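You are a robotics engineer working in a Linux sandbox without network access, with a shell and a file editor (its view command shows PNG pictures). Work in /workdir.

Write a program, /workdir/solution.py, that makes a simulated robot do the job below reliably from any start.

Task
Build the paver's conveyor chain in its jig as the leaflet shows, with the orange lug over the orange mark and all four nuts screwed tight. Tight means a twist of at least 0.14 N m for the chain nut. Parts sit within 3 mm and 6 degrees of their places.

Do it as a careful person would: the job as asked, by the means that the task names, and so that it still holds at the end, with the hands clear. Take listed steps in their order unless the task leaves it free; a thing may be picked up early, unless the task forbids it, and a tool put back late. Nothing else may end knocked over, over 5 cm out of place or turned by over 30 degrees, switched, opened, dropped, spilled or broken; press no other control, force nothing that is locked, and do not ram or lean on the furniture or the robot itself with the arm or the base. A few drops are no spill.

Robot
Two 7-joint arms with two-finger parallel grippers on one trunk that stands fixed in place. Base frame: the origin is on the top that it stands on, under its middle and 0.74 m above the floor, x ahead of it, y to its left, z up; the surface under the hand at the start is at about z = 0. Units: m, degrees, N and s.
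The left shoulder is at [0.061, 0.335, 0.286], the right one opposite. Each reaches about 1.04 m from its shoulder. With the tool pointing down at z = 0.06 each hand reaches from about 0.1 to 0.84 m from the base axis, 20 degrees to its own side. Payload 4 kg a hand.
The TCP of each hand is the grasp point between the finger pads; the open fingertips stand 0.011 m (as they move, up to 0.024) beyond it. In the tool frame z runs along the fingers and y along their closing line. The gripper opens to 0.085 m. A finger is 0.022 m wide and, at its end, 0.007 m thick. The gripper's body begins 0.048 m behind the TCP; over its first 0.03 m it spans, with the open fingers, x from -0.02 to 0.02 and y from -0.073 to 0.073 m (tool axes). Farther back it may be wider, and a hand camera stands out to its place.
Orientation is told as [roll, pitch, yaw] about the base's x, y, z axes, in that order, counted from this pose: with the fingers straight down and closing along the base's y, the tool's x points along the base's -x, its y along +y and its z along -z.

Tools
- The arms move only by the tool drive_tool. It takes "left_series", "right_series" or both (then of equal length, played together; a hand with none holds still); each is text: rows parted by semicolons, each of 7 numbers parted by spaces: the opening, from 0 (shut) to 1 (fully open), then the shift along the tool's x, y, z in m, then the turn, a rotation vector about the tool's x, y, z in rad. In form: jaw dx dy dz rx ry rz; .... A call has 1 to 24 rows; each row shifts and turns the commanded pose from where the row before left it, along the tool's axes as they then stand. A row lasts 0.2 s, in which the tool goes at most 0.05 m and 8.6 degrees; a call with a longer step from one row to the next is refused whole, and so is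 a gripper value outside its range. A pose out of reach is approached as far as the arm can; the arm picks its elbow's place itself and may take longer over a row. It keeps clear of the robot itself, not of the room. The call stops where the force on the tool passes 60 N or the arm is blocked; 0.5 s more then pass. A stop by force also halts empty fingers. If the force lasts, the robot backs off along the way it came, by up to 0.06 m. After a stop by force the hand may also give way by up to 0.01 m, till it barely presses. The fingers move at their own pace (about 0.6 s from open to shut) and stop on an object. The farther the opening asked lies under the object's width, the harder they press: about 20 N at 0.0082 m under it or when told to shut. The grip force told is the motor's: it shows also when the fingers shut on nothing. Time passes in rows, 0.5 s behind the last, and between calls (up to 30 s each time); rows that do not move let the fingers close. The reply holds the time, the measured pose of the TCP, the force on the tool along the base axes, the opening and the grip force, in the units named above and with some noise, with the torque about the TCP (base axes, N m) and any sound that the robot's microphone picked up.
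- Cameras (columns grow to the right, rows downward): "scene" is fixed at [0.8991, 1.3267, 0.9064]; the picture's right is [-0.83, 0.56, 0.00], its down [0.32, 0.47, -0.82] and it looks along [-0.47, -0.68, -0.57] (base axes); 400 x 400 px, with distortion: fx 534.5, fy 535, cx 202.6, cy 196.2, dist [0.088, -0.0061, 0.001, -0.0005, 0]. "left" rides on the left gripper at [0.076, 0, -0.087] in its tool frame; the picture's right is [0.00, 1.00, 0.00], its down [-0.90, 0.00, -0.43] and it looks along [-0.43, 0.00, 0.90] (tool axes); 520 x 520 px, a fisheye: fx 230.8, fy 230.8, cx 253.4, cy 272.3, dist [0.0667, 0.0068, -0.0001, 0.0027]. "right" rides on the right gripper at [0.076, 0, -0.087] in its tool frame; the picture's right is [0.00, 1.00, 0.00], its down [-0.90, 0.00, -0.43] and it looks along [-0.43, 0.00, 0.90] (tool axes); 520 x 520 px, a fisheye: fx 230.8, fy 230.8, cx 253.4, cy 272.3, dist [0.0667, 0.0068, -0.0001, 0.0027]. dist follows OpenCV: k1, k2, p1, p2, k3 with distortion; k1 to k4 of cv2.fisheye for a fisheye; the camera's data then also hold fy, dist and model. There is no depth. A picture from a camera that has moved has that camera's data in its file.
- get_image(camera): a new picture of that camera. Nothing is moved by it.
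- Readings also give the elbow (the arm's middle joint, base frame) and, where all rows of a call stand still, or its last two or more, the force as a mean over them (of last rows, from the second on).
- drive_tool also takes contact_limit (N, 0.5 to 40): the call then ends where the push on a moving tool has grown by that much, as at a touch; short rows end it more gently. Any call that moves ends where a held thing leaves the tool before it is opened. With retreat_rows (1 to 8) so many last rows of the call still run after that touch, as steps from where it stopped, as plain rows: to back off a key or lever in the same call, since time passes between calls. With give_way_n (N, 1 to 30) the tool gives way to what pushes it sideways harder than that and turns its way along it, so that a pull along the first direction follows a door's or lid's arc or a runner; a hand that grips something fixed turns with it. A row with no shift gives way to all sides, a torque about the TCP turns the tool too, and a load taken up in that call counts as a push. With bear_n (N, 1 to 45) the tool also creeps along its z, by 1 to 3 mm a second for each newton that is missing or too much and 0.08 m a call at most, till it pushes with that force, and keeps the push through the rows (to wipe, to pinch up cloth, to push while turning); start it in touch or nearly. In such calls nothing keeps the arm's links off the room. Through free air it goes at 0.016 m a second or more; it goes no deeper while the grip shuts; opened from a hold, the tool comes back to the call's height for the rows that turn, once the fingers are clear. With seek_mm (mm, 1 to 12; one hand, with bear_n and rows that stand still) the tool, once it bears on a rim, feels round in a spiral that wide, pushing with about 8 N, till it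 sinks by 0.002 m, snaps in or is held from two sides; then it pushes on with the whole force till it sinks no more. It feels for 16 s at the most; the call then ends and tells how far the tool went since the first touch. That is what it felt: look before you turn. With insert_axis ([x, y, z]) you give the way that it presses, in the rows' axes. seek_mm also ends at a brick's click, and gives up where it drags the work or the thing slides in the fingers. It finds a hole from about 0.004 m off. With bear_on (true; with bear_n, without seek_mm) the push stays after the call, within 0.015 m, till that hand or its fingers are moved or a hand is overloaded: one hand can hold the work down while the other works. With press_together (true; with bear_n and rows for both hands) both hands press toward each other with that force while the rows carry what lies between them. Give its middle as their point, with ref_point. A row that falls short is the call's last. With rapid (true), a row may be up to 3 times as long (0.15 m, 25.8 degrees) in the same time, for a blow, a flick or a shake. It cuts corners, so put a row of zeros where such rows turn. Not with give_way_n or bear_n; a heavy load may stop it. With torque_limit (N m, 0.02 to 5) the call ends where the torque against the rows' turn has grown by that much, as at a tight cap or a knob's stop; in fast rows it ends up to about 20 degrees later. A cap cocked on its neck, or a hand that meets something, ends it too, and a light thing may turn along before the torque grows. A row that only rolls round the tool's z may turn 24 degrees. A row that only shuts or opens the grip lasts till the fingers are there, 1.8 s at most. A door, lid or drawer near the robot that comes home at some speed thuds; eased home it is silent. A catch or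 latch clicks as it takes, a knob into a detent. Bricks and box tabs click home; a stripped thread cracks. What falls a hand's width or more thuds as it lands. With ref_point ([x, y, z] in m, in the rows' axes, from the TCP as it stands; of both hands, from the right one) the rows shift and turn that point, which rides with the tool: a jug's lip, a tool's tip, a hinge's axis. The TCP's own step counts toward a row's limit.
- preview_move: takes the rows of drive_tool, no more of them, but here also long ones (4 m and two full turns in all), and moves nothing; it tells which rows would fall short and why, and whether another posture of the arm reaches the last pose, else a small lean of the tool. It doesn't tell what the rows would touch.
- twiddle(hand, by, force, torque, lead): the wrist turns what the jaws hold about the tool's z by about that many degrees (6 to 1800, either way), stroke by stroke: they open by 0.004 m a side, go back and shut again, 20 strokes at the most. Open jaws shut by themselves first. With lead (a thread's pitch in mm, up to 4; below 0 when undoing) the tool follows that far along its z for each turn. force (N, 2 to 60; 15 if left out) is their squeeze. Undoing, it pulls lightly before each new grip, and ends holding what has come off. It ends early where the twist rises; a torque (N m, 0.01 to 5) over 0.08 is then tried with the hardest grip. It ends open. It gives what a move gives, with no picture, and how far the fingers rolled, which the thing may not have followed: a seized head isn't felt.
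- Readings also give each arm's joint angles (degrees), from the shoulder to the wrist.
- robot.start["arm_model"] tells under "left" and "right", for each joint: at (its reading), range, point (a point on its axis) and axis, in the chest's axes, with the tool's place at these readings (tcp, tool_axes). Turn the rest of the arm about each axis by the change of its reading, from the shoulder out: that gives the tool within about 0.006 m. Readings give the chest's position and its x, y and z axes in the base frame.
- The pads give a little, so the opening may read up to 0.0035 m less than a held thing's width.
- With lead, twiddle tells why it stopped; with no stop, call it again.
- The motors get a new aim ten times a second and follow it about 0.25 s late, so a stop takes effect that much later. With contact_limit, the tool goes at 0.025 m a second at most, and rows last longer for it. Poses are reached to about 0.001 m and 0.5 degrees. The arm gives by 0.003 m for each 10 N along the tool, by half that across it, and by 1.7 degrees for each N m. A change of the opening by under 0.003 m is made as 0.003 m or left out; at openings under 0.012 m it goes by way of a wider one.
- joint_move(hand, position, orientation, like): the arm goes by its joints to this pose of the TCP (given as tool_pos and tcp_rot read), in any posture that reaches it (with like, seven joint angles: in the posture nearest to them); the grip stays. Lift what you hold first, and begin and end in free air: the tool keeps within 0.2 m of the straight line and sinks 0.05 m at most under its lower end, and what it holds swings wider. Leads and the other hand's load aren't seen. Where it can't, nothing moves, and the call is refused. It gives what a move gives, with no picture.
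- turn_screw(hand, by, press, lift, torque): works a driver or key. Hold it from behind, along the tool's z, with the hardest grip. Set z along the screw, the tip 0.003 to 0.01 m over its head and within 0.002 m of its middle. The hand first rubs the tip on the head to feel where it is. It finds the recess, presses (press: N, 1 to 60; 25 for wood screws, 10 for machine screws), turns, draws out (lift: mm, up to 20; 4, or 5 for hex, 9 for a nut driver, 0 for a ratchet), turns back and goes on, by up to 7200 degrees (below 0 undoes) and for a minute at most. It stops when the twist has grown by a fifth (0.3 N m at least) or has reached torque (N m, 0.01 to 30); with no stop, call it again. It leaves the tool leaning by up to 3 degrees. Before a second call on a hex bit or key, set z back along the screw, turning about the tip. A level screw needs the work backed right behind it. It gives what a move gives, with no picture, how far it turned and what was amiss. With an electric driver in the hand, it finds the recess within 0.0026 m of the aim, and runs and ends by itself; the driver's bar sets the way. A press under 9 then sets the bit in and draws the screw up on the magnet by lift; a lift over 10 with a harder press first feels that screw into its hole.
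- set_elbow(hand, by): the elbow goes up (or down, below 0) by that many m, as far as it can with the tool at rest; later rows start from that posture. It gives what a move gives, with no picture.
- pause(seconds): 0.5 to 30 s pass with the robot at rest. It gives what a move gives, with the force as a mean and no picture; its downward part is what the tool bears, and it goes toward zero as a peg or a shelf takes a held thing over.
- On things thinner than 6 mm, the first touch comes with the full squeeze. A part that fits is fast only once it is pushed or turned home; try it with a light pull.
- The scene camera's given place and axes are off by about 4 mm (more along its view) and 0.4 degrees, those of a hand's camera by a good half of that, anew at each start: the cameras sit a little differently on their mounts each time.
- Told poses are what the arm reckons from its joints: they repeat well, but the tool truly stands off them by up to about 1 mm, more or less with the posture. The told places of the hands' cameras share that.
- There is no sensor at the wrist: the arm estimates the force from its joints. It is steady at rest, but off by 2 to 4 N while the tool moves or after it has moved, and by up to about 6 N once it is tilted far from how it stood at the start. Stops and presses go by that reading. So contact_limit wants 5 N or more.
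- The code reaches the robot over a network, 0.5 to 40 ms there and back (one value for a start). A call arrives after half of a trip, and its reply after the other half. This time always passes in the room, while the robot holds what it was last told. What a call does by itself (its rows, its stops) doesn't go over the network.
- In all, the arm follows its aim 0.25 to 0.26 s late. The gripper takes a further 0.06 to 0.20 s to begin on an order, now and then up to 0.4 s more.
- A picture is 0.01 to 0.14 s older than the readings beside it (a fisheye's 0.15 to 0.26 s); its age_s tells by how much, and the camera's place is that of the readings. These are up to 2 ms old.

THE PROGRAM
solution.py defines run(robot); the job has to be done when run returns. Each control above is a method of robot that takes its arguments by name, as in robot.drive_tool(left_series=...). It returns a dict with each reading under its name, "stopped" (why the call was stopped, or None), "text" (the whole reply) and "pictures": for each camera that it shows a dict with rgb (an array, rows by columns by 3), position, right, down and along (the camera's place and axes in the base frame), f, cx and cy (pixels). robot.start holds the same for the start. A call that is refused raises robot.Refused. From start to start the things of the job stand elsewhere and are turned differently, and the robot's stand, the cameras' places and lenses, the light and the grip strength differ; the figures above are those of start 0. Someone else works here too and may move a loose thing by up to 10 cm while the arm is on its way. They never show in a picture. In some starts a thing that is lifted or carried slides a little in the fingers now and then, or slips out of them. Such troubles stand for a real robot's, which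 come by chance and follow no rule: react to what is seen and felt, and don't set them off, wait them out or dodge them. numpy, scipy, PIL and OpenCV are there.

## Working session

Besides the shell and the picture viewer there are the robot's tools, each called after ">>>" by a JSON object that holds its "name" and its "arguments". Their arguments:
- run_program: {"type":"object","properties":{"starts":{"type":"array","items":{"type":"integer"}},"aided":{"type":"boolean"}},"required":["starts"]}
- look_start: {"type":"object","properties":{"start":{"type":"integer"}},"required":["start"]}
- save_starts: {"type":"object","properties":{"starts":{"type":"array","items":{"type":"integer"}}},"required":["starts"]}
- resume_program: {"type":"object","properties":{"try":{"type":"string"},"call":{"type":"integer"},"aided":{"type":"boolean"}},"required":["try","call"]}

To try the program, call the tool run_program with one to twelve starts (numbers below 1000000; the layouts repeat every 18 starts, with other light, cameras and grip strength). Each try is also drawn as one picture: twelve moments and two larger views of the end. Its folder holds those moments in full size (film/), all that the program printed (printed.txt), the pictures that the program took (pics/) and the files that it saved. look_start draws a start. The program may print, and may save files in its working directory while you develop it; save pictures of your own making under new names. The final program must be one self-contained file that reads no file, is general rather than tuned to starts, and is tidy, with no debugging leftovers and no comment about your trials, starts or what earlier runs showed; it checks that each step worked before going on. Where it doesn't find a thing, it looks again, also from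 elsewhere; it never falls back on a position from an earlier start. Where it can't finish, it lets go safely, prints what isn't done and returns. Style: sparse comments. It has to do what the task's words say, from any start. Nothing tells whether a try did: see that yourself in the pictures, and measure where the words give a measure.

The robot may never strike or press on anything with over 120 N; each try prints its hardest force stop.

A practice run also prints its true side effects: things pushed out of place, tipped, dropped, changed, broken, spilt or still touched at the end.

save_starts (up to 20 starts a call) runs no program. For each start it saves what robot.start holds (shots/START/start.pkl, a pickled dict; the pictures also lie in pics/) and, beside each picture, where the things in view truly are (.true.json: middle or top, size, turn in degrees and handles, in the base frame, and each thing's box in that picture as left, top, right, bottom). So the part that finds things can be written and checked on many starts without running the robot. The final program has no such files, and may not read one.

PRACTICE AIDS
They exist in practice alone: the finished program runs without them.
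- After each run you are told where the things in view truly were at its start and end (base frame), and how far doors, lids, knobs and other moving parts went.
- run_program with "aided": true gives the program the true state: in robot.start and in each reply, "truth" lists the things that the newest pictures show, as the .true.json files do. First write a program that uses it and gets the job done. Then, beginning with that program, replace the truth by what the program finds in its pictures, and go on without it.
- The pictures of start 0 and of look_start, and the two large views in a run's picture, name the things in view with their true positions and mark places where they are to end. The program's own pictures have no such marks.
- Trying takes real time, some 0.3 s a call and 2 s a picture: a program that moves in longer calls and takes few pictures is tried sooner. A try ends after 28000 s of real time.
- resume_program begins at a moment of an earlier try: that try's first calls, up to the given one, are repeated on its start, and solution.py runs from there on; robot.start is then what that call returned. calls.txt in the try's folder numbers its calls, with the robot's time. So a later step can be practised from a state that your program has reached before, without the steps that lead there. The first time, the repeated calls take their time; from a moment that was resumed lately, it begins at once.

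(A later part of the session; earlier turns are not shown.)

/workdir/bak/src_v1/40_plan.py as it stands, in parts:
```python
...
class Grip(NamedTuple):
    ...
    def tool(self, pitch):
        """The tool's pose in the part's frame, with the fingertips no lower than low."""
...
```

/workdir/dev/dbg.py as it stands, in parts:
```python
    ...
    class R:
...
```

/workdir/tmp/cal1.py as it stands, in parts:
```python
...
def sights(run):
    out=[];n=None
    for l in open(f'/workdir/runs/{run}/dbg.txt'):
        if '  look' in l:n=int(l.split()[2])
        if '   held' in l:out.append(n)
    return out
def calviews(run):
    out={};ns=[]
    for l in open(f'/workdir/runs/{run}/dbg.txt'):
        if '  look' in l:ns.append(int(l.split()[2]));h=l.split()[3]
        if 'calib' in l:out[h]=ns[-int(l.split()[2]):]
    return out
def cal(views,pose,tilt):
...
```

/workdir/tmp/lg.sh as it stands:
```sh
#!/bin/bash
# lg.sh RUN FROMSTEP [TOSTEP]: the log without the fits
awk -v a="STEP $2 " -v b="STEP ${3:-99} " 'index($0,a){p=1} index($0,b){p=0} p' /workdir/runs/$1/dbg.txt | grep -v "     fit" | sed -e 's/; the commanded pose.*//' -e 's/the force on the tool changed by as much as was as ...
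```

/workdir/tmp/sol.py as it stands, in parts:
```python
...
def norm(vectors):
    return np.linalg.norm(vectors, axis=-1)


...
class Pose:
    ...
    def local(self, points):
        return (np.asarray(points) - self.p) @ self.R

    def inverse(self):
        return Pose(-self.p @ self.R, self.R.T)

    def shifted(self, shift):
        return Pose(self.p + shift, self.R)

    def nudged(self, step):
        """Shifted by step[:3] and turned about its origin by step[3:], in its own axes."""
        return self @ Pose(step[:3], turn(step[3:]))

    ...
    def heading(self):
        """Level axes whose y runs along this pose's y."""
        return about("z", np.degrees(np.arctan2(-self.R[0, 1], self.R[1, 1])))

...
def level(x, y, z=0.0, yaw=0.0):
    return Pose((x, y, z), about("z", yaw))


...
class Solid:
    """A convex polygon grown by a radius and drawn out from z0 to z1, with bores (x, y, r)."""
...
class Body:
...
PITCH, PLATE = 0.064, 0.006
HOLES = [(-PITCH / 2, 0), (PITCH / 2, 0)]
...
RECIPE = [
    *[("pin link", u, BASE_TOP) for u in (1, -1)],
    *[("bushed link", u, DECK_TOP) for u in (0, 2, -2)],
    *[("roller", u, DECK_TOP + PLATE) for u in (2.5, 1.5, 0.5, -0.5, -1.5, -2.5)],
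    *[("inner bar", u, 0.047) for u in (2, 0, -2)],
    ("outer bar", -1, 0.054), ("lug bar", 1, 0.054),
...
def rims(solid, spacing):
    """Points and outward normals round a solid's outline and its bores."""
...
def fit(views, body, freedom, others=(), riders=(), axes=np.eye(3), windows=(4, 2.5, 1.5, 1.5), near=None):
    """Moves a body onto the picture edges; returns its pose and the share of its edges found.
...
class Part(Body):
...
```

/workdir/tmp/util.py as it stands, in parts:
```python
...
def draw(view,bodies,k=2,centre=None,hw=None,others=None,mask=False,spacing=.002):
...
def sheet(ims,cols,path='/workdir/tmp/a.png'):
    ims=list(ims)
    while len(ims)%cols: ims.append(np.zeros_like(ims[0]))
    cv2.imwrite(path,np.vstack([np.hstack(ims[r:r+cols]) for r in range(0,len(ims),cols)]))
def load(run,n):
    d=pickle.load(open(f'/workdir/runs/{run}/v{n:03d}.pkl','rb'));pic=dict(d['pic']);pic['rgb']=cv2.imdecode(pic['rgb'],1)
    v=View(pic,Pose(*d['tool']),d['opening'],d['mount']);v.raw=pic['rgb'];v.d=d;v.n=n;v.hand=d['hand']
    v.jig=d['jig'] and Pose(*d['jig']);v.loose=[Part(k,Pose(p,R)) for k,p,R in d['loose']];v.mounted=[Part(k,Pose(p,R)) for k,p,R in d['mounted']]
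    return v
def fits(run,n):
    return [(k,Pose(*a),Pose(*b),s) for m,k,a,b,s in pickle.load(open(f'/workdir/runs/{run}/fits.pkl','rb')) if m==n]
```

```bash
cd /workdir/tmp && cat > fp.py <<'EOF'
from util import *
C=[('014_start39',(84,85,86),(97,185,12)),('014_start41',(98,99,100),(237,300,16)),('014_start41',(106,107,108),(100,180,17)),('014_start41',(110,111,112),(-33,18,22)),('014_start37',(92,93,94),(486,148,8)),('014_start41',(86,87,88),(365,150,8)),('014_start39',(84,85,86),(282,149,65))]
rows=[[],[],[]]
for run,ns,p in C:
    for r,n in zip(rows,ns):r.append(draw(load(run,n),[],3,np.array(p)/1e3,35))
sheet(sum(rows,[]),len(C))
EOF
python fp.py; ../tmp/lg.sh 014_start42 18 | grep "stray\|TROUB\|held\|twiddle\|STEP" | cut -c1-140
```

```text
1116.6 STEP 18 nut -0.5 0.06 call 575
1130.1    held [ 0.99  1.44 -0.35] [-0.04 -0.42  0.42]
1155.8     twiddle 1800 [0.3311, 0.1913, 0.0981] [-0.5, 0.2, 98.7] 0.0 the grip shut on nothing | ['fingers rolled: 230.0', 'strokes: 2', 's
1158.5   TROUBLE in confirm : the nut is not seen in its place
1172.5    stray nut [331.1 191.3  98.1] [101, 102, 103] (array([354.38,  98.08,  -0.93]), 'tilt 10', 'score 1.18')
1214.8    held [-1.8   1.17  0.82] [-0.07  0.07  0.19]
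1221.1    held [-1.96  1.83  0.77] [-0.14 -0.09 -1.1 ]
1286.4     twiddle 1800 [0.3276, 0.192, 0.0916] [-0.5, 0.4, -80.9] 0.0292 None | ['fingers rolled: 950.0', 'strokes: 6']
1356.4     twiddle 1800 [0.3273, 0.1927, 0.0881] [0.6, 0.7, -81.1] 0.0292 None | ['fingers rolled: 900.0', 'strokes: 6']
1394.2     twiddle 1800 [0.3274, 0.1926, 0.0862] [0.6, -0.8, 16.6] 0.0292 the twist at the wrist rose to the torque asked for | ['fingers ro
1396.8 STEP 19 nut -1.5 0.06 call 646
1432.7    held [-1.68  0.57  0.38] [-0.    0.34  0.31]
1438.8    held [-1.62  0.87  0.38] [-0.03  0.31 -0.4 ]
1445.0    held [-1.66  0.84  0.37] [-0.05  0.22 -1.28]
1449.4   TROUBLE in mount : the nut does not go on
1470.9    held [-1.69  1.14  0.01] [ 0.09  0.01 -1.51]
1477.0    held [-1.74  1.22  0.01] [ 0.15  0.51 -0.68]
1483.3    held [-2.27  1.45 -0.01] [0.19 0.72 0.24]
1487.6   TROUBLE in mount : the nut does not go on
1509.1    held [ 1.25  0.17 -3.76] [-0.44 -5.72 -1.2 ]
1509.1   TROUBLE in mount : the nut can't be fitted as it is held
1532.7    held [ 0.83  0.43 -2.89] [-0.2  -4.93 -1.44]
1557.6     twiddle 1800 [0.2837, 0.1464, 0.0987] [-1.4, 5.0, 84.1] 0.0 the grip shut on nothing | ['fingers rolled: 200.0', 'strokes: 2', 's
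1560.3   TROUBLE in confirm : the nut is not seen in its place
1572.8    stray nut [283.7 146.4  98.7] [123, 124, 125] (array([364.64,  70.12,  -1.21]), 'tilt 7', 'score 1.19')
1617.6    held [-0.38  0.14  0.68] [ 0.16 -0.07  1.12]
1682.7     twiddle 1800 [0.282, 0.1489, 0.0945] [0.2, -0.6, 48.9] 0.0292 None | ['fingers rolled: 910.0', 'strokes: 6']
1752.0     twiddle 1800 [0.2829, 0.1471, 0.0978] [-0.8, 0.0, -131.4] 0.0 the grip shut on nothing | ['fingers rolled: 720.0', 'strokes: 5', 
1837.8     twiddle -1800 [0.283, 0.147, 0.0909] [0.7, 0.3, 89.7] 0.0292 None | ['fingers rolled: -940.0', 'strokes: 6']
1905.5     twiddle -1800 [0.2829, 0.1477, 0.0993] [0.2, 1.2, 80.1] 0.0189 it has come off its thread and is still held | ['fingers rolled: -
1914.2    held [ 1.55  0.16 -0.17] [ 0.07 -0.34  0.52]
1979.4     twiddle 1800 [0.2827, 0.1486, 0.094] [-0.7, -0.2, 50.2] 0.0292 None | ['fingers rolled: 910.0', 'strokes: 6']
2048.9     twiddle 1800 [0.2827, 0.1487, 0.0932] [-0.3, 0.2, 50.3] 0.0292 None | ['fingers rolled: 900.0', 'strokes: 6']
2086.9     twiddle 1800 [0.2823, 0.1489, 0.0979] [0.0, -0.7, -123.8] 0.0 the grip shut on nothing | ['fingers rolled: 219.0', 'strokes: 3', 
2089.6   TROUBLE in confirm : the nut is not seen in its place
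2103.9    stray nut [282.3 148.9  97.9] [133, 134, 135] (array([232.26, 317.37,   9.21]), 'tilt 61', 'score 0.90')
2103.9   TROUBLE in choose : no nut can be taken as it lies
2103.9   TROUBLE in step : the nut would not go on
```

View /workdir/tmp/a.png

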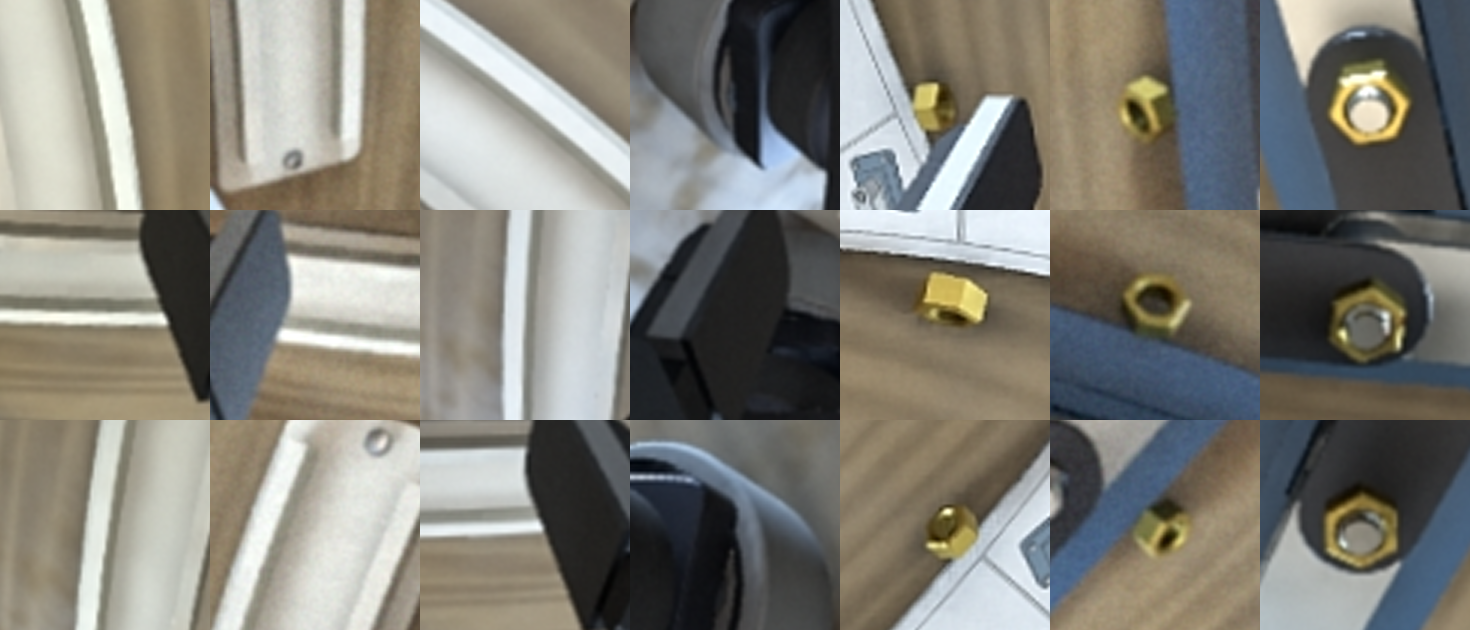

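```bash
cd /workdir/tmp && cat > cal2.py <<'EOF'
from cal1 import *
for run,sets in (('014_start42',[(29,30,31),(40,41,42),(101,102,103),(123,124,125)]),('014_start41',[(86,87,88),(98,99,100)]),('014_start37',[(22,23,24),(92,93,94)]),('014_start39',[(84,85,86)])):
    S=[(load(run,n),fits(run,n)[0]) for n in sights(run)[:22]];S=[s for s in S if s[0].hand=='left' and s[1][0] in('roller','inner bar','bushed link') and s[1][3]>.6][:8]
    for ns in [calviews(run)['left']]+sets:
        V=[load(run,n) for n in ns];M=V[0].mounted
        ve=visible_edges
        import cal1;cal1.visible_edges=lambda v,b,spacing:ve(v,b,M,spacing=spacing)
        m,p,s,r=cal(V,V[0].jig,1e-7);ys=[]
        for v,f in S:
            v.camera=v.told.nudged(m);q,_=max((fit([v],Part(f[0],f[2].shifted(v.tool.R[:,1]*d)),(.003,.003,.003,.005,.02,.02),axes=v.tool.heading) for d in(0,.001,-.001)),key=lambda r:r[1]);ys.append(v.tool.local(q.p)-v.tool.local(f[1].p)*(1,0,1))
        print(run,ns,m*1e3,p.p[:2]*1e3,'%.2f %.2f'%(s,r),'held',np.median(ys,0)*1e3)
    print([ (v.tool.p*1e3).round(1).tolist()+[round(v.tool.yaw)] for v in [load(run,n) for n in calviews(run)['left']]])
EOF
OMP_NUM_THREADS=1 python cal2.py
```

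```text
014_start42 [8, 9, 10, 11] [-0.28  0.13 -2.76 -0.49 -3.4  12.35] [350.21 213.95] 0.81 0.46 held [ 0.11  1.32 -0.47]
014_start42 (29, 30, 31) [-0.41  0.21 -2.49  0.2  -1.71  0.37] [350.05 214.22] 0.77 0.35 held [ 0.02  1.68 -0.34]
014_start42 (40, 41, 42) [ 0.08  0.5  -2.67  1.03 -2.89 -0.49] [350.05 214.15] 0.78 0.37 held [-0.07  2.04 -0.33]
014_start42 (101, 102, 103) [-0.71  0.61 -2.26  0.42 -0.88 -0.13] [350.06 214.08] 0.77 0.44 held [-0.45  1.5  -0.15]
014_start42 (123, 124, 125) [-0.85  0.56 -3.23  0.08 -1.17  0.77] [349.93 214.46] 0.74 0.45 held [-0.02  1.3  -1.03]
[[300.0, 165.7, 120.2, 110], [384.4, 251.4, 120.0, 20], [384.1, 251.7, 120.1, -70], [299.7, 166.1, 120.1, -160]]
014_start41 [8, 9, 10, 11] [ 0.19  0.3  -2.79  2.7   5.38  2.65] [350.01 216.8 ] 0.81 0.46 held [ 0.58 -0.87 -0.33]
014_start41 (86, 87, 88) [ 0.36 -0.07 -2.36  1.29  5.58  2.04] [350.21 216.89] 0.76 0.46 held [ 0.63 -0.65 -0.04]
014_start41 (98, 99, 100) [ 0.29  0.22 -3.26  1.12  5.84  2.84] [350.37 216.81] 0.73 0.49 held [ 0.67 -0.71 -0.86]
[[301.2, 166.5, 120.1, 110], [384.9, 251.3, 120.1, 20], [384.8, 250.8, 119.9, -70], [300.1, 166.1, 120.1, -160]]
014_start37 [8, 9, 10, 11] [ 1.8   1.01 -5.06 -0.29 -2.46  1.  ] [350.98 215.42] 0.87 0.41 held [-0.46  1.31 -0.38]
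014_start37 (22, 23, 24) [ 1.7   1.14 -5.35 -0.98 -1.47  0.03] [350.54 215.45] 0.84 0.43 held [-0.56  1.36 -0.68]
014_start37 (92, 93, 94) [ 1.53  1.23 -4.77 -0.63 -0.47 -0.53] [350.93 215.46] 0.82 0.41 held [-0.81  1.34 -0.25]
[[302.5, 166.4, 120.1, 110], [386.0, 251.2, 119.9, 20], [386.6, 251.5, 120.4, -70], [301.2, 166.6, 119.8, -160]]
014_start39 [8, 9, 10, 11] [ 1.53  0.84 -1.51 -5.09 -1.42  6.91] [348.47 216.12] 0.83 0.45 held [-0.03 -0.83 -0.56]
014_start39 (84, 85, 86) [ 0.79  0.61 -1.66 -6.95  2.41  1.77] [348.41 216.76] 0.75 0.43 held [-0.   -0.97 -0.71]
[[302.0, 166.2, 119.1, 110], [387.0, 250.7, 118.9, 20], [387.0, 250.9, 119.2, -70], [302.0, 166.1, 119.1, -160]]
```

```bash
cd /workdir/runs && ../tmp/lg.sh 014_start42 16 | grep "STEP\|held\|twiddle\|touch\|drive 8\|w 1[89].* 2[0-9]\.\|w 2[01]" | sed 's/| .*//; s/STOP stopped in row//' | cut -c1-125 | sed -n '1,70p'; cd ../tmp; python - <<'EOF'
from util import *
ims=[]
for n in (99,106,115,128,131):
    v=load('014_start42',n);sh=fits('014_start42',n);j=[f for f in sh if f[0]=='jig'][0];M=[Part(p.kind,j[2]@v.jig.inverse()@p.pose) for p in v.mounted]
    c=j[2](((-.032 if n<110 else -.096),0,.07));ims.append(np.vstack([draw(v,[],5,c,30),draw(v,[m for m in M if m.kind=='pin link'],5,c,30,others=M,spacing=.001)]))
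sheet(ims,5)
EOF
```

```text
 726.7 STEP 16 nut 1.5 0.06 call 528
 738.3     jaws 0 w 18.9 25.8 F [2.3 0.8 0. ]
 742.5    held [-0.25  0.79 -0.33] [ 0.12 -0.5   4.77]
 746.3     drive 8 z 92.9 miss [-0.27  1.12  3.67] [0.06 0.09 0.  ] F [0.6 2.  1.3] w 18.9  8 (left hand): touch
 808.3     twiddle 1800 [0.4173, 0.2825, 0.0928] [0.0, -0.9, -51.1] 0.0292 None 
 878.2     twiddle 1800 [0.4175, 0.2834, 0.0887] [-0.6, -0.9, -51.4] 0.0292 None 
 915.9     twiddle 1800 [0.4174, 0.2831, 0.0875] [-0.7, 0.7, 45.8] 0.0292 the twist at the wrist rose to the torque asked for
 918.6 STEP 17 nut 0.5 0.06 call 548
 930.6     jaws 0 w 18.9 25.5 F [0.6 0.7 1. ]
 934.9    held [-0.94  0.74  0.23] [ 0.03 -0.23 -0.75]
 938.4     drive 8 z 92.1 miss [-0.   -0.04  6.78] [ 0.11  0.1  -0.  ] F [2.6 2.1 3.1] w 18.9  6 (left hand): touch
 941.2    held [-1.22  0.92  0.23] [ 0.05 -0.93  2.4 ]
 944.9     drive 8 z 92.2 miss [0.28 0.4  4.2 ] [-0.18 -0.03 -0.1 ] F [ 0.2 -0.8 -0.5] w 18.9  6 (left hand): touch
1007.3     twiddle 1800 [0.3721, 0.2387, 0.0917] [-0.1, -0.4, -64.8] 0.0292 None 
1076.5     twiddle 1800 [0.3726, 0.2389, 0.0876] [-0.5, -0.4, -65.6] 0.0292 None 
1114.1     twiddle 1800 [0.3728, 0.2386, 0.0868] [0.0, 0.6, 33.0] 0.0292 the twist at the wrist rose to the torque asked for 
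1116.6 STEP 18 nut -0.5 0.06 call 575
1126.3     jaws 0 w 18.9 25.9 F [1.8 1.3 1.8]
1130.1    held [ 0.99  1.44 -0.35] [-0.04 -0.42  0.42]
1133.6     drive 8 z 92.5 miss [-0.21  0.57  5.86] [ 0.08 -0.14 -0.1 ] F [-0.6  0.   0.4] w 18.9  6 (left hand): touch
1155.8     twiddle 1800 [0.3311, 0.1913, 0.0981] [-0.5, 0.2, 98.7] 0.0 the grip shut on nothing 
1191.2     jaws 0 w 19.2 26.1 F [-0.7  0.3  0.6]
1211.6     jaws 0 w 18.9 25.8 F [-0.4 -0.3  0.4]
1214.8    held [-1.8   1.17  0.82] [-0.07  0.07  0.19]
1218.2     drive 8 z 91.7 miss [-0.75  0.2   6.59] [ 0.25 -0.1  -0.1 ] F [-0.1 -0.5  0.6] w 18.9  5 (left hand): touch
1221.1    held [-1.96  1.83  0.77] [-0.14 -0.09 -1.1 ]
1225.0     drive 8 z 91.5 miss [-1.32  0.87  3.91] [-0.06  0.02 -0.1 ] F [-1.5 -0.4  1.6] w 18.9  7 (left hand): touch
1286.4     twiddle 1800 [0.3276, 0.192, 0.0916] [-0.5, 0.4, -80.9] 0.0292 None 
1356.4     twiddle 1800 [0.3273, 0.1927, 0.0881] [0.6, 0.7, -81.1] 0.0292 None 
1394.2     twiddle 1800 [0.3274, 0.1926, 0.0862] [0.6, -0.8, 16.6] 0.0292 the twist at the wrist rose to the torque asked for
1396.8 STEP 19 nut -1.5 0.06 call 646
1409.8     jaws 0 w 19.2 25.8 F [2.7 2.3 1.7]
1428.3     jaws 0 w 18.9 25.4 F [-0.3  1.7  2.5]
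1432.7    held [-1.68  0.57  0.38] [-0.    0.34  0.31]
1436.0     drive 8 z 91.7 miss [0.12 0.04 8.06] [-0.02 -0.03  0.1 ] F [-0.8  1.1  1.6] w 18.9  5 (left hand): touch
1438.8    held [-1.62  0.87  0.38] [-0.03  0.31 -0.4 ]
1442.1     drive 8 z 91.7 miss [-0.26 -0.11  7.94] [0.09 0.18 0.  ] F [0.1 2.1 1.3] w 18.9  5 (left hand): touch
1445.0    held [-1.66  0.84  0.37] [-0.05  0.22 -1.28]
1448.2     drive 8 z 91.8 miss [-0.13 -0.43  7.85] [ 0.09 -0.12  0.  ] F [ 1.8  2.7 -0.1] w 18.9  5 (left hand): touch
1457.4     drive 6 z 25.5 miss [ 0.93 -0.26  0.14] [-0.27  0.16 -0.18] F [0.6 0.4 0. ] w 18.9  6 (left hand): touch
1467.0     jaws 0 w 18.9 25.3 F [0.3 0.  0.8]
1470.9    held [-1.69  1.14  0.01] [ 0.09  0.01 -1.51]
1474.2     drive 8 z 92.3 miss [ 0.34 -0.17  8.2 ] [-0.09  0.01 -0.  ] F [-1.5 -0.5  0.2] w 18.9  5 (left hand): touch
1477.0    held [-1.74  1.22  0.01] [ 0.15  0.51 -0.68]
1480.4     drive 8 z 92.5 miss [-0.87  0.21  7.32] [0.17 0.06 0.1 ] F [-1.2  1.9  0.3] w 18.9  5 (left hand): touch
1483.3    held [-2.27  1.45 -0.01] [0.19 0.72 0.24]
1486.5     drive 8 z 92.1 miss [-0.47 -0.3   8.25] [ 0.03  0.08 -0.  ] F [ 1.5 -0.7  1.8] w 18.9  4 (left hand): touch
1504.0     jaws 0 w 19.2 25.4 F [-0.6  1.6  2.4]
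1509.1    held [ 1.25  0.17 -3.76] [-0.44 -5.72 -1.2 ]
1509.1   TROUBLE in mount : the nut can't be fitted as it is held
1527.7     jaws 0 w 18.9 25.9 F [ 0.9 -1.3 -1.3]
1532.7    held [ 0.83  0.43 -2.89] [-0.2  -4.93 -1.44]
1536.0     drive 8 z 95.4 miss [-0.18  0.22  5.41] [0.02 0.05 0.09] F [0.8 0.  2.3] w 18.9  6 (left hand): touch
1557.6     twiddle 1800 [0.2837, 0.1464, 0.0987] [-1.4, 5.0, 84.1] 0.0 the grip shut on nothing 
1587.7     jaws 0 w 19.2 25.9 F [0.  0.8 0.8]
1613.1     jaws 0 w 18.9 26.0 F [-0.8 -1.3 -1.6]
1617.6    held [-0.38  0.14  0.68] [ 0.16 -0.07  1.12]
1621.6     drive 8 z 92.6 miss [-0.84  0.84  2.99] [0.01 0.16 0.  ] F [-2.6  0.  -1. ] w 18.9  8 (right hand): touch
1682.7     twiddle 1800 [0.282, 0.1489, 0.0945] [0.2, -0.6, 48.9] 0.0292 None 
1752.0     twiddle 1800 [0.2829, 0.1471, 0.0978] [-0.8, 0.0, -131.4] 0.0 the grip shut on nothing 
1760.0     jaws 0 w 19.2 25.4 F [ 0.5  1.  -3.3]
1837.8     twiddle -1800 [0.283, 0.147, 0.0909] [0.7, 0.3, 89.7] 0.0292 None 
1905.5     twiddle -1800 [0.2829, 0.1477, 0.0993] [0.2, 1.2, 80.1] 0.0189 it has come off its thread and is still held 
1906.2     jaws 0 w 18.9 26.0 F [-0.6 -0.9 -2.2]
1914.2    held [ 1.55  0.16 -0.17] [ 0.07 -0.34  0.52]
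1918.3     drive 8 z 92.9 miss [-0.63  0.38  1.67] [ 0.06 -0.01 -0.  ] F [-2.5 -0.4 -1.3] w 18.9  8 (right hand): touch
1979.4     twiddle 1800 [0.2827, 0.1486, 0.094] [-0.7, -0.2, 50.2] 0.0292 None 
2048.9     twiddle 1800 [0.2827, 0.1487, 0.0932] [-0.3, 0.2, 50.3] 0.0292 None 
2086.9     twiddle 1800 [0.2823, 0.1489, 0.0979] [0.0, -0.7, -123.8] 0.0 the grip shut on nothing 
```

View /workdir/tmp/a.png

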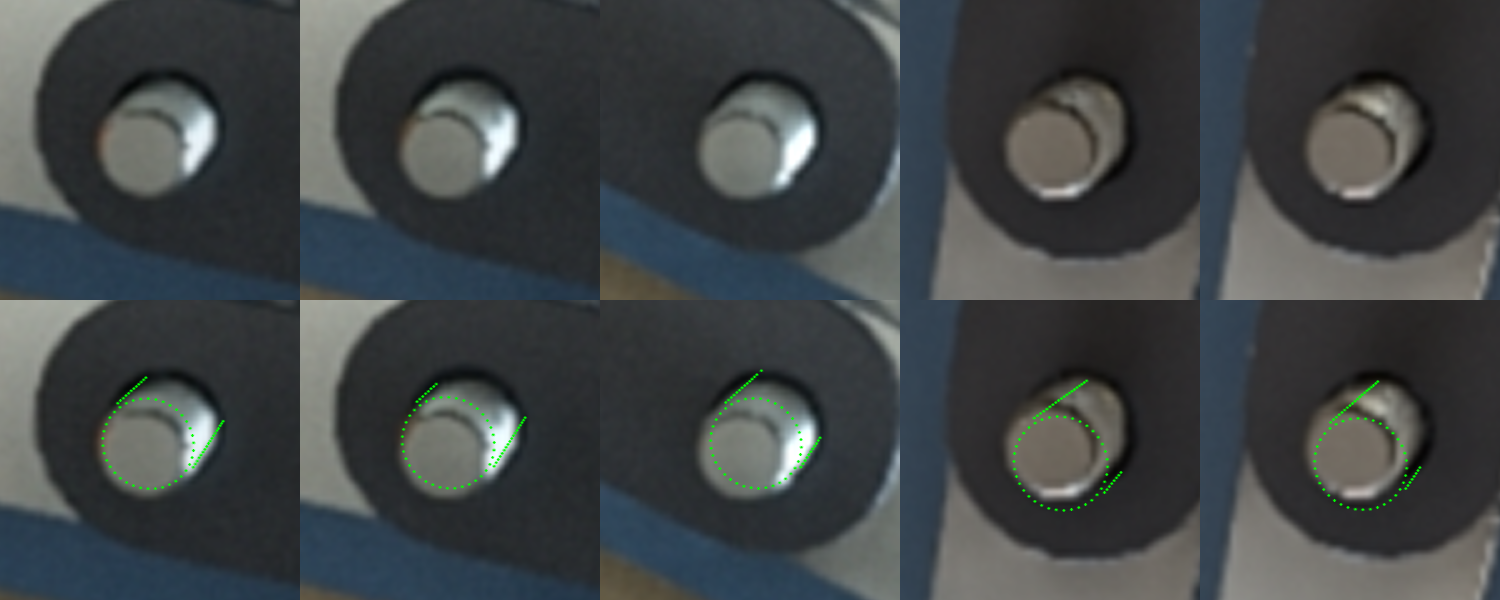

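```bash
cd /workdir/tmp && cat > peg1.py <<'EOF'
from util import *
import sol,glob,sys
from cal1 import sights
c0=sol.contours
def c2(solid,eye,spacing):
    P=c0(solid,eye,spacing)
    if solid.chamfer<.0007:return P
    flat,out=rims(solid,spacing);L=lambda f,z:np.column_stack([f,np.full(len(f),z)]);c=solid.chamfer
    return [(L(flat-c*out,solid.z1),P[0][1],L(flat-c*out,solid.z1+3e-4)),(L(flat,solid.z1-c),P[0][1],L(flat+3e-4*out,solid.z1-c-3e-4))]+P[1:]
PEG={'pin link':Solid((0,0),.006,.045,.064,chamfer=.001),'bushed link':Solid((0,0),.01,.026,.038,[(0,0,.0067)],.0008)}
def data(run):
    F=pickle.load(open(f'/workdir/runs/{run}/fits.pkl','rb'))
    for n in sights(run):
        v=load(run,n);k=len(v.mounted)
        if k<2:continue
        fs=[(kk,Pose(*a),Pose(*b),s) for m,kk,a,b,s in F if m==n];j=[i for i,f in enumerate(fs) if f[0]=='jig']
        if not j:continue
        jig=fs[j[0]][2];sh=jig@v.jig.inverse();M=[Part(p.kind,sh@p.pose) for p in v.mounted]
        for kk,a,b,s in fs[j[0]+1:]:
            for m in M:
                if m.kind==kk and norm(m.pose.p-a.p)<.003 and s>.3:m.pose=b
        kind,u,z=RECIPE[k];car='bushed link' if kind in('roller','inner bar') else 'pin link'
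        for uu in ([u] if kind in('roller','nut') else [u-.5,u+.5]):
            for m in M:
                for h in HOLES:
                    p=m.pose@level(*h)
                    if m.kind==car and abs(jig.local(p.p)[0]-uu*PITCH)<.01:
                        yield v,kind,uu,car,p,jig,[Part(fs[0][0],fs[0][2]),*[o for o in M if o is not m]]
if __name__=='__main__':
  R=[]
  for run in sorted(glob.glob('/workdir/runs/014_*'))[int(sys.argv[1])::2]:
    run=run.split('/')[-1]
    for v,kind,u,car,p,jig,O in data(run):
        row=[]
        for c in (c0,c2):
            sol.contours=c;ve=sol.visible_edges
            sol.visible_edges=lambda view,b,o=(),spacing=0,near=None:ve(view,b,o,.001)
            res=[fit([v],Body([PEG[car]],p.shifted(d)),(.002,.002,0,0,0,0),O,windows=(2,1.5,1.5)) for d in [(0,0,0)]+[(.0017*np.cos(a),.0017*np.sin(a),0) for a in np.arange(6)*np.pi/3]]
            sol.visible_edges=ve
            b=max(res,key=lambda r:r[1]);row+=[*(v.tool.heading.T@(res[0][0].p-p.p))[:2]*1e3,res[0][1],*(v.tool.heading.T@(b[0].p-p.p))[:2]*1e3,b[1]]
        R.append((run,v.n,kind,u,car,jig.local(p.p)[:2]*1e3-(u*64,0),np.array(row)))
  pickle.dump(R,open(f'peg{sys.argv[1]}.pkl','wb'))
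EOF
export OMP_NUM_THREADS=1; python peg1.py 0 & python peg1.py 1; wait; cat > peg2.py <<'EOF'
from util import *
R=pickle.load(open('peg0.pkl','rb'))+pickle.load(open('peg1.pkl','rb'))
for kind in('bushed link','roller','inner bar','outer bar','lug bar','nut'):
    A=np.array([r[6] for r in R if r[2]==kind and '42' not in r[0]]);print(kind,len(A))
    for i,nm in enumerate(('single local','single multi','double local','double multi')):
        a=A[:,3*i:3*i+3];d=norm(a[:,:2]);print('   ',nm,'mean',a[:,:2].mean(0),'p50,90,max',np.percentile(d,[50,90,100]),'sup',np.percentile(a[:,2],[0,50]))
for r in R:
    if '42' in r[0] and r[4]=='pin link' and r[1]%3==0:print(r[1:4],r[5],r[6][3:6],r[6][9:])
EOF
python peg2.py
```

```text
bushed link 32
    single local mean [0.15 0.04] p50,90,max [0.44 0.87 1.18] sup [0.48 0.74]
    single multi mean [ 0.18 -0.01] p50,90,max [0.56 1.47 2.58] sup [0.54 0.75]
    double local mean [-0.08 -0.01] p50,90,max [0.32 0.72 0.91] sup [0.59 0.76]
    double multi mean [-0.16  0.06] p50,90,max [0.52 0.76 0.91] sup [0.6  0.77]
roller 48
    single local mean [ 0.16 -0.07] p50,90,max [0.67 1.03 1.18] sup [0.45 0.67]
    single multi mean [ 0.66 -0.55] p50,90,max [1.31 2.39 2.79] sup [0.59 0.71]
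    double local mean [0.04 0.  ] p50,90,max [0.28 0.61 0.85] sup [0.51 0.66]
    double multi mean [ 0.17 -0.33] p50,90,max [1.17 1.81 2.52] sup [0.51 0.7 ]
inner bar 48
    single local mean [0.14 0.43] p50,90,max [0.69 1.08 1.26] sup [0.48 0.64]
    single multi mean [-0.62  0.58] p50,90,max [1.55 2.23 2.51] sup [0.58 0.74]
    double local mean [-0.18  0.43] p50,90,max [0.59 0.98 1.56] sup [0.45 0.64]
    double multi mean [-0.27  0.36] p50,90,max [1.1  2.02 2.46] sup [0.51 0.67]
outer bar 16
    single local mean [ 0.12 -0.02] p50,90,max [0.3  0.5  0.62] sup [0.55 0.73]
    single multi mean [-0.41  0.2 ] p50,90,max [0.54 1.93 2.05] sup [0.64 0.76]
    double local mean [-0.33  0.15] p50,90,max [0.36 0.92 0.97] sup [0.57 0.75]
    double multi mean [-0.36  0.13] p50,90,max [0.37 0.93 1.5 ] sup [0.62 0.76]
lug bar 14
    single local mean [ 0.04 -0.01] p50,90,max [0.5  0.92 1.05] sup [0.65 0.77]
    single multi mean [0.35 0.05] p50,90,max [0.58 1.41 1.88] sup [0.69 0.78]
    double local mean [0.13 0.04] p50,90,max [0.38 0.56 0.61] sup [0.49 0.71]
    double multi mean [0.35 0.41] p50,90,max [0.42 1.65 2.03] sup [0.64 0.73]
nut 43
    single local mean [-0.05  0.06] p50,90,max [0.29 0.6  0.95] sup [0.76 0.87]
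    single multi mean [-0.01  0.07] p50,90,max [0.3  0.59 1.1 ] sup [0.81 0.88]
    double local mean [0.08 0.02] p50,90,max [0.32 0.79 0.93] sup [0.62 0.75]
    double multi mean [0.08 0.06] p50,90,max [0.32 0.87 1.11] sup [0.65 0.78]
(27, 'bushed link', -0.5) [-0.55 -2.41] [-0.74  2.18  0.36] [-1.06  2.16  0.32]
(27, 'bushed link', 0.5) [-0.06 -0.29] [0.21 0.17 0.76] [-0.42  0.11  0.76]
(39, 'bushed link', -0.5) [-0.5  -2.36] [0.9  2.04 0.41] [-0.04  3.04  0.34]
(39, 'bushed link', 0.5) [-0.75 -0.34] [-0.05  0.22  0.85] [-0.08  0.09  0.74]
(45, 'bushed link', -0.5) [-0.5  -2.36] [-0.42 -2.89  0.69] [-1.3  -2.79  0.75]
(45, 'bushed link', 0.5) [-0.78 -0.5 ] [-0.24  0.16  0.86] [-0.52 -0.36  0.78]
(48, 'bushed link', -0.5) [-0.54 -2.15] [0.04 1.5  0.78] [0.16 1.61 0.71]
(48, 'bushed link', 0.5) [-0.82 -0.36] [ 1.1  -0.65  0.73] [ 0.45 -0.05  0.78]
(51, 'bushed link', 1.5) [-0.97 -0.1 ] [ 1.74 -0.61  0.77] [ 0.11 -0.15  0.75]
(96, 'nut', 0.5) [-0.51  0.39] [-0.09 -0.06  0.85] [ 0.34 -0.54  0.77]
(99, 'nut', -0.5) [-0.12 -1.88] [ 1.14 -0.53  0.86] [ 1.58 -0.66  0.75]
(111, 'nut', -1.5) [-0.33 -2.21] [ 2.06 -0.49  0.88] [ 2.38 -0.65  0.75]
(117, 'nut', -1.5) [-0.37 -2.14] [ 1.31 -1.55  0.84] [ 1.6  -1.81  0.76]
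```

```bash
cd /workdir && wc -l src/*.py && cat src/10_geom.py src/15_parts.py
```

```text
  181 src/10_geom.py
   43 src/15_parts.py
  261 src/20_vision.py
  239 src/25_find.py
  149 src/27_stray.py
  243 src/30_arm.py
  135 src/40_plan.py
  489 src/50_job.py
 1740 total
"""Builds the paver's conveyor chain in its jig.

The hand cameras are calibrated on the jig. Parts are found and measured by fitting their
known shapes to picture edges, on the bench, in the fingers and after each is fitted.
Lengths are in m; angles are in degrees unless they are joint angles or rotation vectors.
"""
import functools
import itertools
from typing import NamedTuple

import cv2
import numpy as np
from scipy.spatial.transform import Rotation

UP = np.array([0.0, 0.0, 1.0])
TOOL_DOWN = np.diag([-1.0, 1.0, -1.0])


class Trouble(Exception):
    """A step did not work and may be tried again."""


# ---------------------------------------------------------------- geometry

def turn(vector):
    return cv2.Rodrigues(np.asarray(vector, float))[0]


def turn_vector(matrix):
    return Rotation.from_matrix(matrix).as_rotvec()


def about(axis, degrees):
    return turn(np.eye(3)["xyz".index(axis)] * np.radians(degrees))


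def swing(source, target):
    """The least turn that takes one unit vector to another, as a rotation vector."""
    axis = np.cross(source, target)
    sine = np.linalg.norm(axis)
    return axis * np.arctan2(sine, source @ target) / max(sine, 1e-9)


def norm(vectors):
    return np.linalg.norm(vectors, axis=-1)


def wrap(degrees, period=360):
    return (degrees + period / 2) % period - period / 2


class Pose:
    def __init__(self, p=(0, 0, 0), R=np.eye(3)):
        self.p, self.R = np.array(p, float), np.array(R, float)

    def __matmul__(self, other):
        return Pose(self(other.p), self.R @ other.R)

    def __call__(self, points):
        return np.asarray(points) @ self.R.T + self.p

    def local(self, points):
        return (np.asarray(points) - self.p) @ self.R

    def inverse(self):
        return Pose(-self.p @ self.R, self.R.T)

    def shifted(self, shift):
        return Pose(self.p + shift, self.R)

    def nudged(self, step):
        """Shifted by step[:3] and turned about its origin by step[3:], in its own axes."""
        return self @ Pose(step[:3], turn(step[3:]))

    @property
    def yaw(self):
        return np.degrees(np.arctan2(self.R[1, 0], self.R[0, 0]))

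    @property
    def heading(self):
        """Level axes whose y runs along this pose's y."""
        return about("z", np.degrees(np.arctan2(-self.R[0, 1], self.R[1, 1])))

    @property
    def tilt(self):
        return np.degrees(np.arccos(np.clip(self.R[2, 2], -1, 1)))


def level(x, y, z=0.0, yaw=0.0):
    return Pose((x, y, z), about("z", yaw))


def pointing_down(yaw, pitch=0.0):
    return about("z", yaw) @ TOOL_DOWN @ about("y", pitch)


class Solid:
    """A convex polygon grown by a radius and drawn out from z0 to z1, with bores (x, y, r)."""

    def __init__(self, corners, radius, z0, z1, bores=(), chamfer=0.0):
        self.corners = np.array(corners, float).reshape(-1, 2)
        self.sides = np.roll(self.corners, -1, axis=0) - self.corners
        self.radius, self.z0, self.z1 = radius, z0, z1
        self.bores, self.chamfer = bores, chamfer
        self.low = np.append(self.corners.min(0) - radius, z0)
        self.high = np.append(self.corners.max(0) + radius, z1)

    def distance(self, points):
        offset = points[..., None, :2] - self.corners
        along = (offset * self.sides).sum(-1) / np.maximum((self.sides ** 2).sum(-1), 1e-12)
        flat = norm(offset - np.clip(along, 0, 1)[..., None] * self.sides).min(-1)
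        if len(self.corners) > 2:
            left = self.sides[:, 0] * offset[..., 1] - self.sides[:, 1] * offset[..., 0]
            flat = np.where((left > 0).all(-1), -flat, flat)
        flat = flat - self.radius
        for x, y, r in self.bores:
            flat = np.maximum(flat, r - norm(points[..., :2] - (x, y)))
        tall = np.maximum(self.z0 - points[..., 2], points[..., 2] - self.z1)
        outside = np.hypot(np.maximum(flat, 0), np.maximum(tall, 0))
        return outside + np.minimum(np.maximum(flat, tall), 0)


def block(x0, x1, y0, y1, z0, z1, radius=0.0):
    x0, x1, y0, y1 = x0 + radius, x1 - radius, y0 + radius, y1 - radius
    return Solid([(x0, y0), (x1, y0), (x1, y1), (x0, y1)], radius, z0, z1)


class Body:
    def __init__(self, solids, pose=Pose()):
        self.solids, self.pose = solids, pose
        self.extent = max(norm(np.maximum(-solid.low, solid.high)) for solid in solids)

    def distance(self, points):
        points = self.pose.local(points)
        return np.min([solid.distance(points) for solid in self.solids], axis=0)


def rod(a, b, radius):
    a, b = np.array(a, float), np.array(b, float)
    length = norm(b - a)
    return Body([Solid((0, 0), radius, 0, length)], Pose(a, turn(swing(UP, (b - a) / length))))


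def gaps(balls, bodies, enough=0.03):
    """The least gap, up to what is enough, from each set of balls (x, y, z, radius) to each body."""
    flat = balls.reshape(-1, 4)
    found = np.full((*balls.shape[:-2], len(bodies)), enough)
    low, high = (flat[:, :3] - flat[:, 3:]).min(0), (flat[:, :3] + flat[:, 3:]).max(0)
    for index, body in enumerate(bodies):
        if norm(body.pose.p - np.clip(body.pose.p, low, high)) > body.extent + enough:
            continue
        local = body.pose.local(flat[:, :3])
        gap = np.full(len(flat), enough)
        for solid in body.solids:
            reach = flat[:, 3:] + enough
            near = ((local > solid.low - reach) & (local < solid.high + reach)).all(-1)
            if near.any():
                gap[near] = np.minimum(gap[near], solid.distance(local[near]) - flat[near, 3])
        found[..., index] = gap.reshape(balls.shape[:-1]).min(-1)
    return found


def clearance(balls, bodies):
    return gaps(balls, bodies).min(-1, initial=1.0)


def stack(poses):
    return Pose([pose.p for pose in poses], [pose.R for pose in poses])


def sized(centres, radii):
    return np.concatenate([centres, np.broadcast_to(radii, centres.shape[:-1])[..., None]], -1)


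def carried(pose, balls):
    """The balls as a pose, or each of a stack of poses, carries them."""
    return sized(balls[:, :3] @ np.swapaxes(pose.R, -1, -2) + pose.p[..., None, :], balls[:, 3])


def lowest(balls):
    return (balls[..., 2] - balls[..., 3]).min(-1)

# ---------------------------------------------------------------- the parts

PITCH, PLATE = 0.064, 0.006
HOLES = [(-PITCH / 2, 0), (PITCH / 2, 0)]
BASE_TOP, DECK_TOP, RACK_TOP = 0.01, 0.016, 0.013


def plate(bore=None):
    return Solid(HOLES, 0.018, 0, PLATE, [(x, y, bore) for x, y in HOLES] if bore else [])


SHAPES = {
    "pin link": [plate()] + [Solid(hole, 0.006, PLATE, 0.064, chamfer=0.001) for hole in HOLES],
    "bushed link": [plate(0.0067)] + [Solid(hole, 0.01, PLATE, 0.038, [(*hole, 0.0067)], 0.0008)
                                      for hole in HOLES],
    "roller": [Solid((0, 0), 0.016, 0, 0.025, [(0, 0, 0.0108)], 0.0005)],
    "inner bar": [plate(0.0108)],
    "outer bar": [plate(0.007)],
    "lug bar": [plate(0.007), Solid([(-0.016, 0.013), (0.016, 0.013), (0, 0.031)], 0.009, 0, PLATE,
                                    [(0, 0.029, 0.005)])],
    "nut": [Solid([(0.01097 * np.cos(a), 0.01097 * np.sin(a)) for a in np.arange(6) * np.pi / 3],
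                  0, 0, 0.011, [(0, 0, 0.0065)], 0.0006)],
}
COUNTS = {"pin link": 2, "bushed link": 3, "roller": 6, "inner bar": 3, "outer bar": 1, "lug bar": 1, "nut": 4}
SYMMETRY = {**dict.fromkeys(SHAPES, 180), "roller": 1, "lug bar": 360, "nut": 60}
MARK = block(0.0335, 0.094, 0.033, 0.0445, BASE_TOP, BASE_TOP)
POSTS = [Solid((side * 2.5 * PITCH, 0), 0.006, DECK_TOP, 0.052, chamfer=0.001) for side in (-1, 1)]
JIG = [block(-0.21, 0.21, -0.05, 0.05, 0, BASE_TOP, 0.008), MARK, *POSTS,
       block(-0.1855, 0.1855, -0.028, 0.028, BASE_TOP, DECK_TOP),
       *[block(x - 0.0524, x + 0.0524, -0.0203, 0.0203, DECK_TOP, DECK_TOP) for x in (-PITCH, PITCH)]]
DECK = [block(-0.1855, 0.1855, -0.028, 0.028, 0, DECK_TOP - 0.0005), *POSTS]
PAGE = block(-0.215, 0.215, -0.297, 0, -0.0005, 0)
LEAFLET = [block(-0.223, 0.223, -0.25, 0.006, 0, 0.305)]
RIMS = {"pin link": [DECK_TOP], "bushed link": [0.074, 0.052], "roller": [0.054], "inner bar": [0.054],
        "outer bar": [0.074], "lug bar": [0.074], "nut": [0.074]}
RECIPE = [
    *[("pin link", u, BASE_TOP) for u in (1, -1)],
    *[("bushed link", u, DECK_TOP) for u in (0, 2, -2)],
    *[("roller", u, DECK_TOP + PLATE) for u in (2.5, 1.5, 0.5, -0.5, -1.5, -2.5)],
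    *[("inner bar", u, 0.047) for u in (2, 0, -2)],
    ("outer bar", -1, 0.054), ("lug bar", 1, 0.054),
    *[("nut", u, 0.06) for u in (1.5, 0.5, -0.5, -1.5)]]
```

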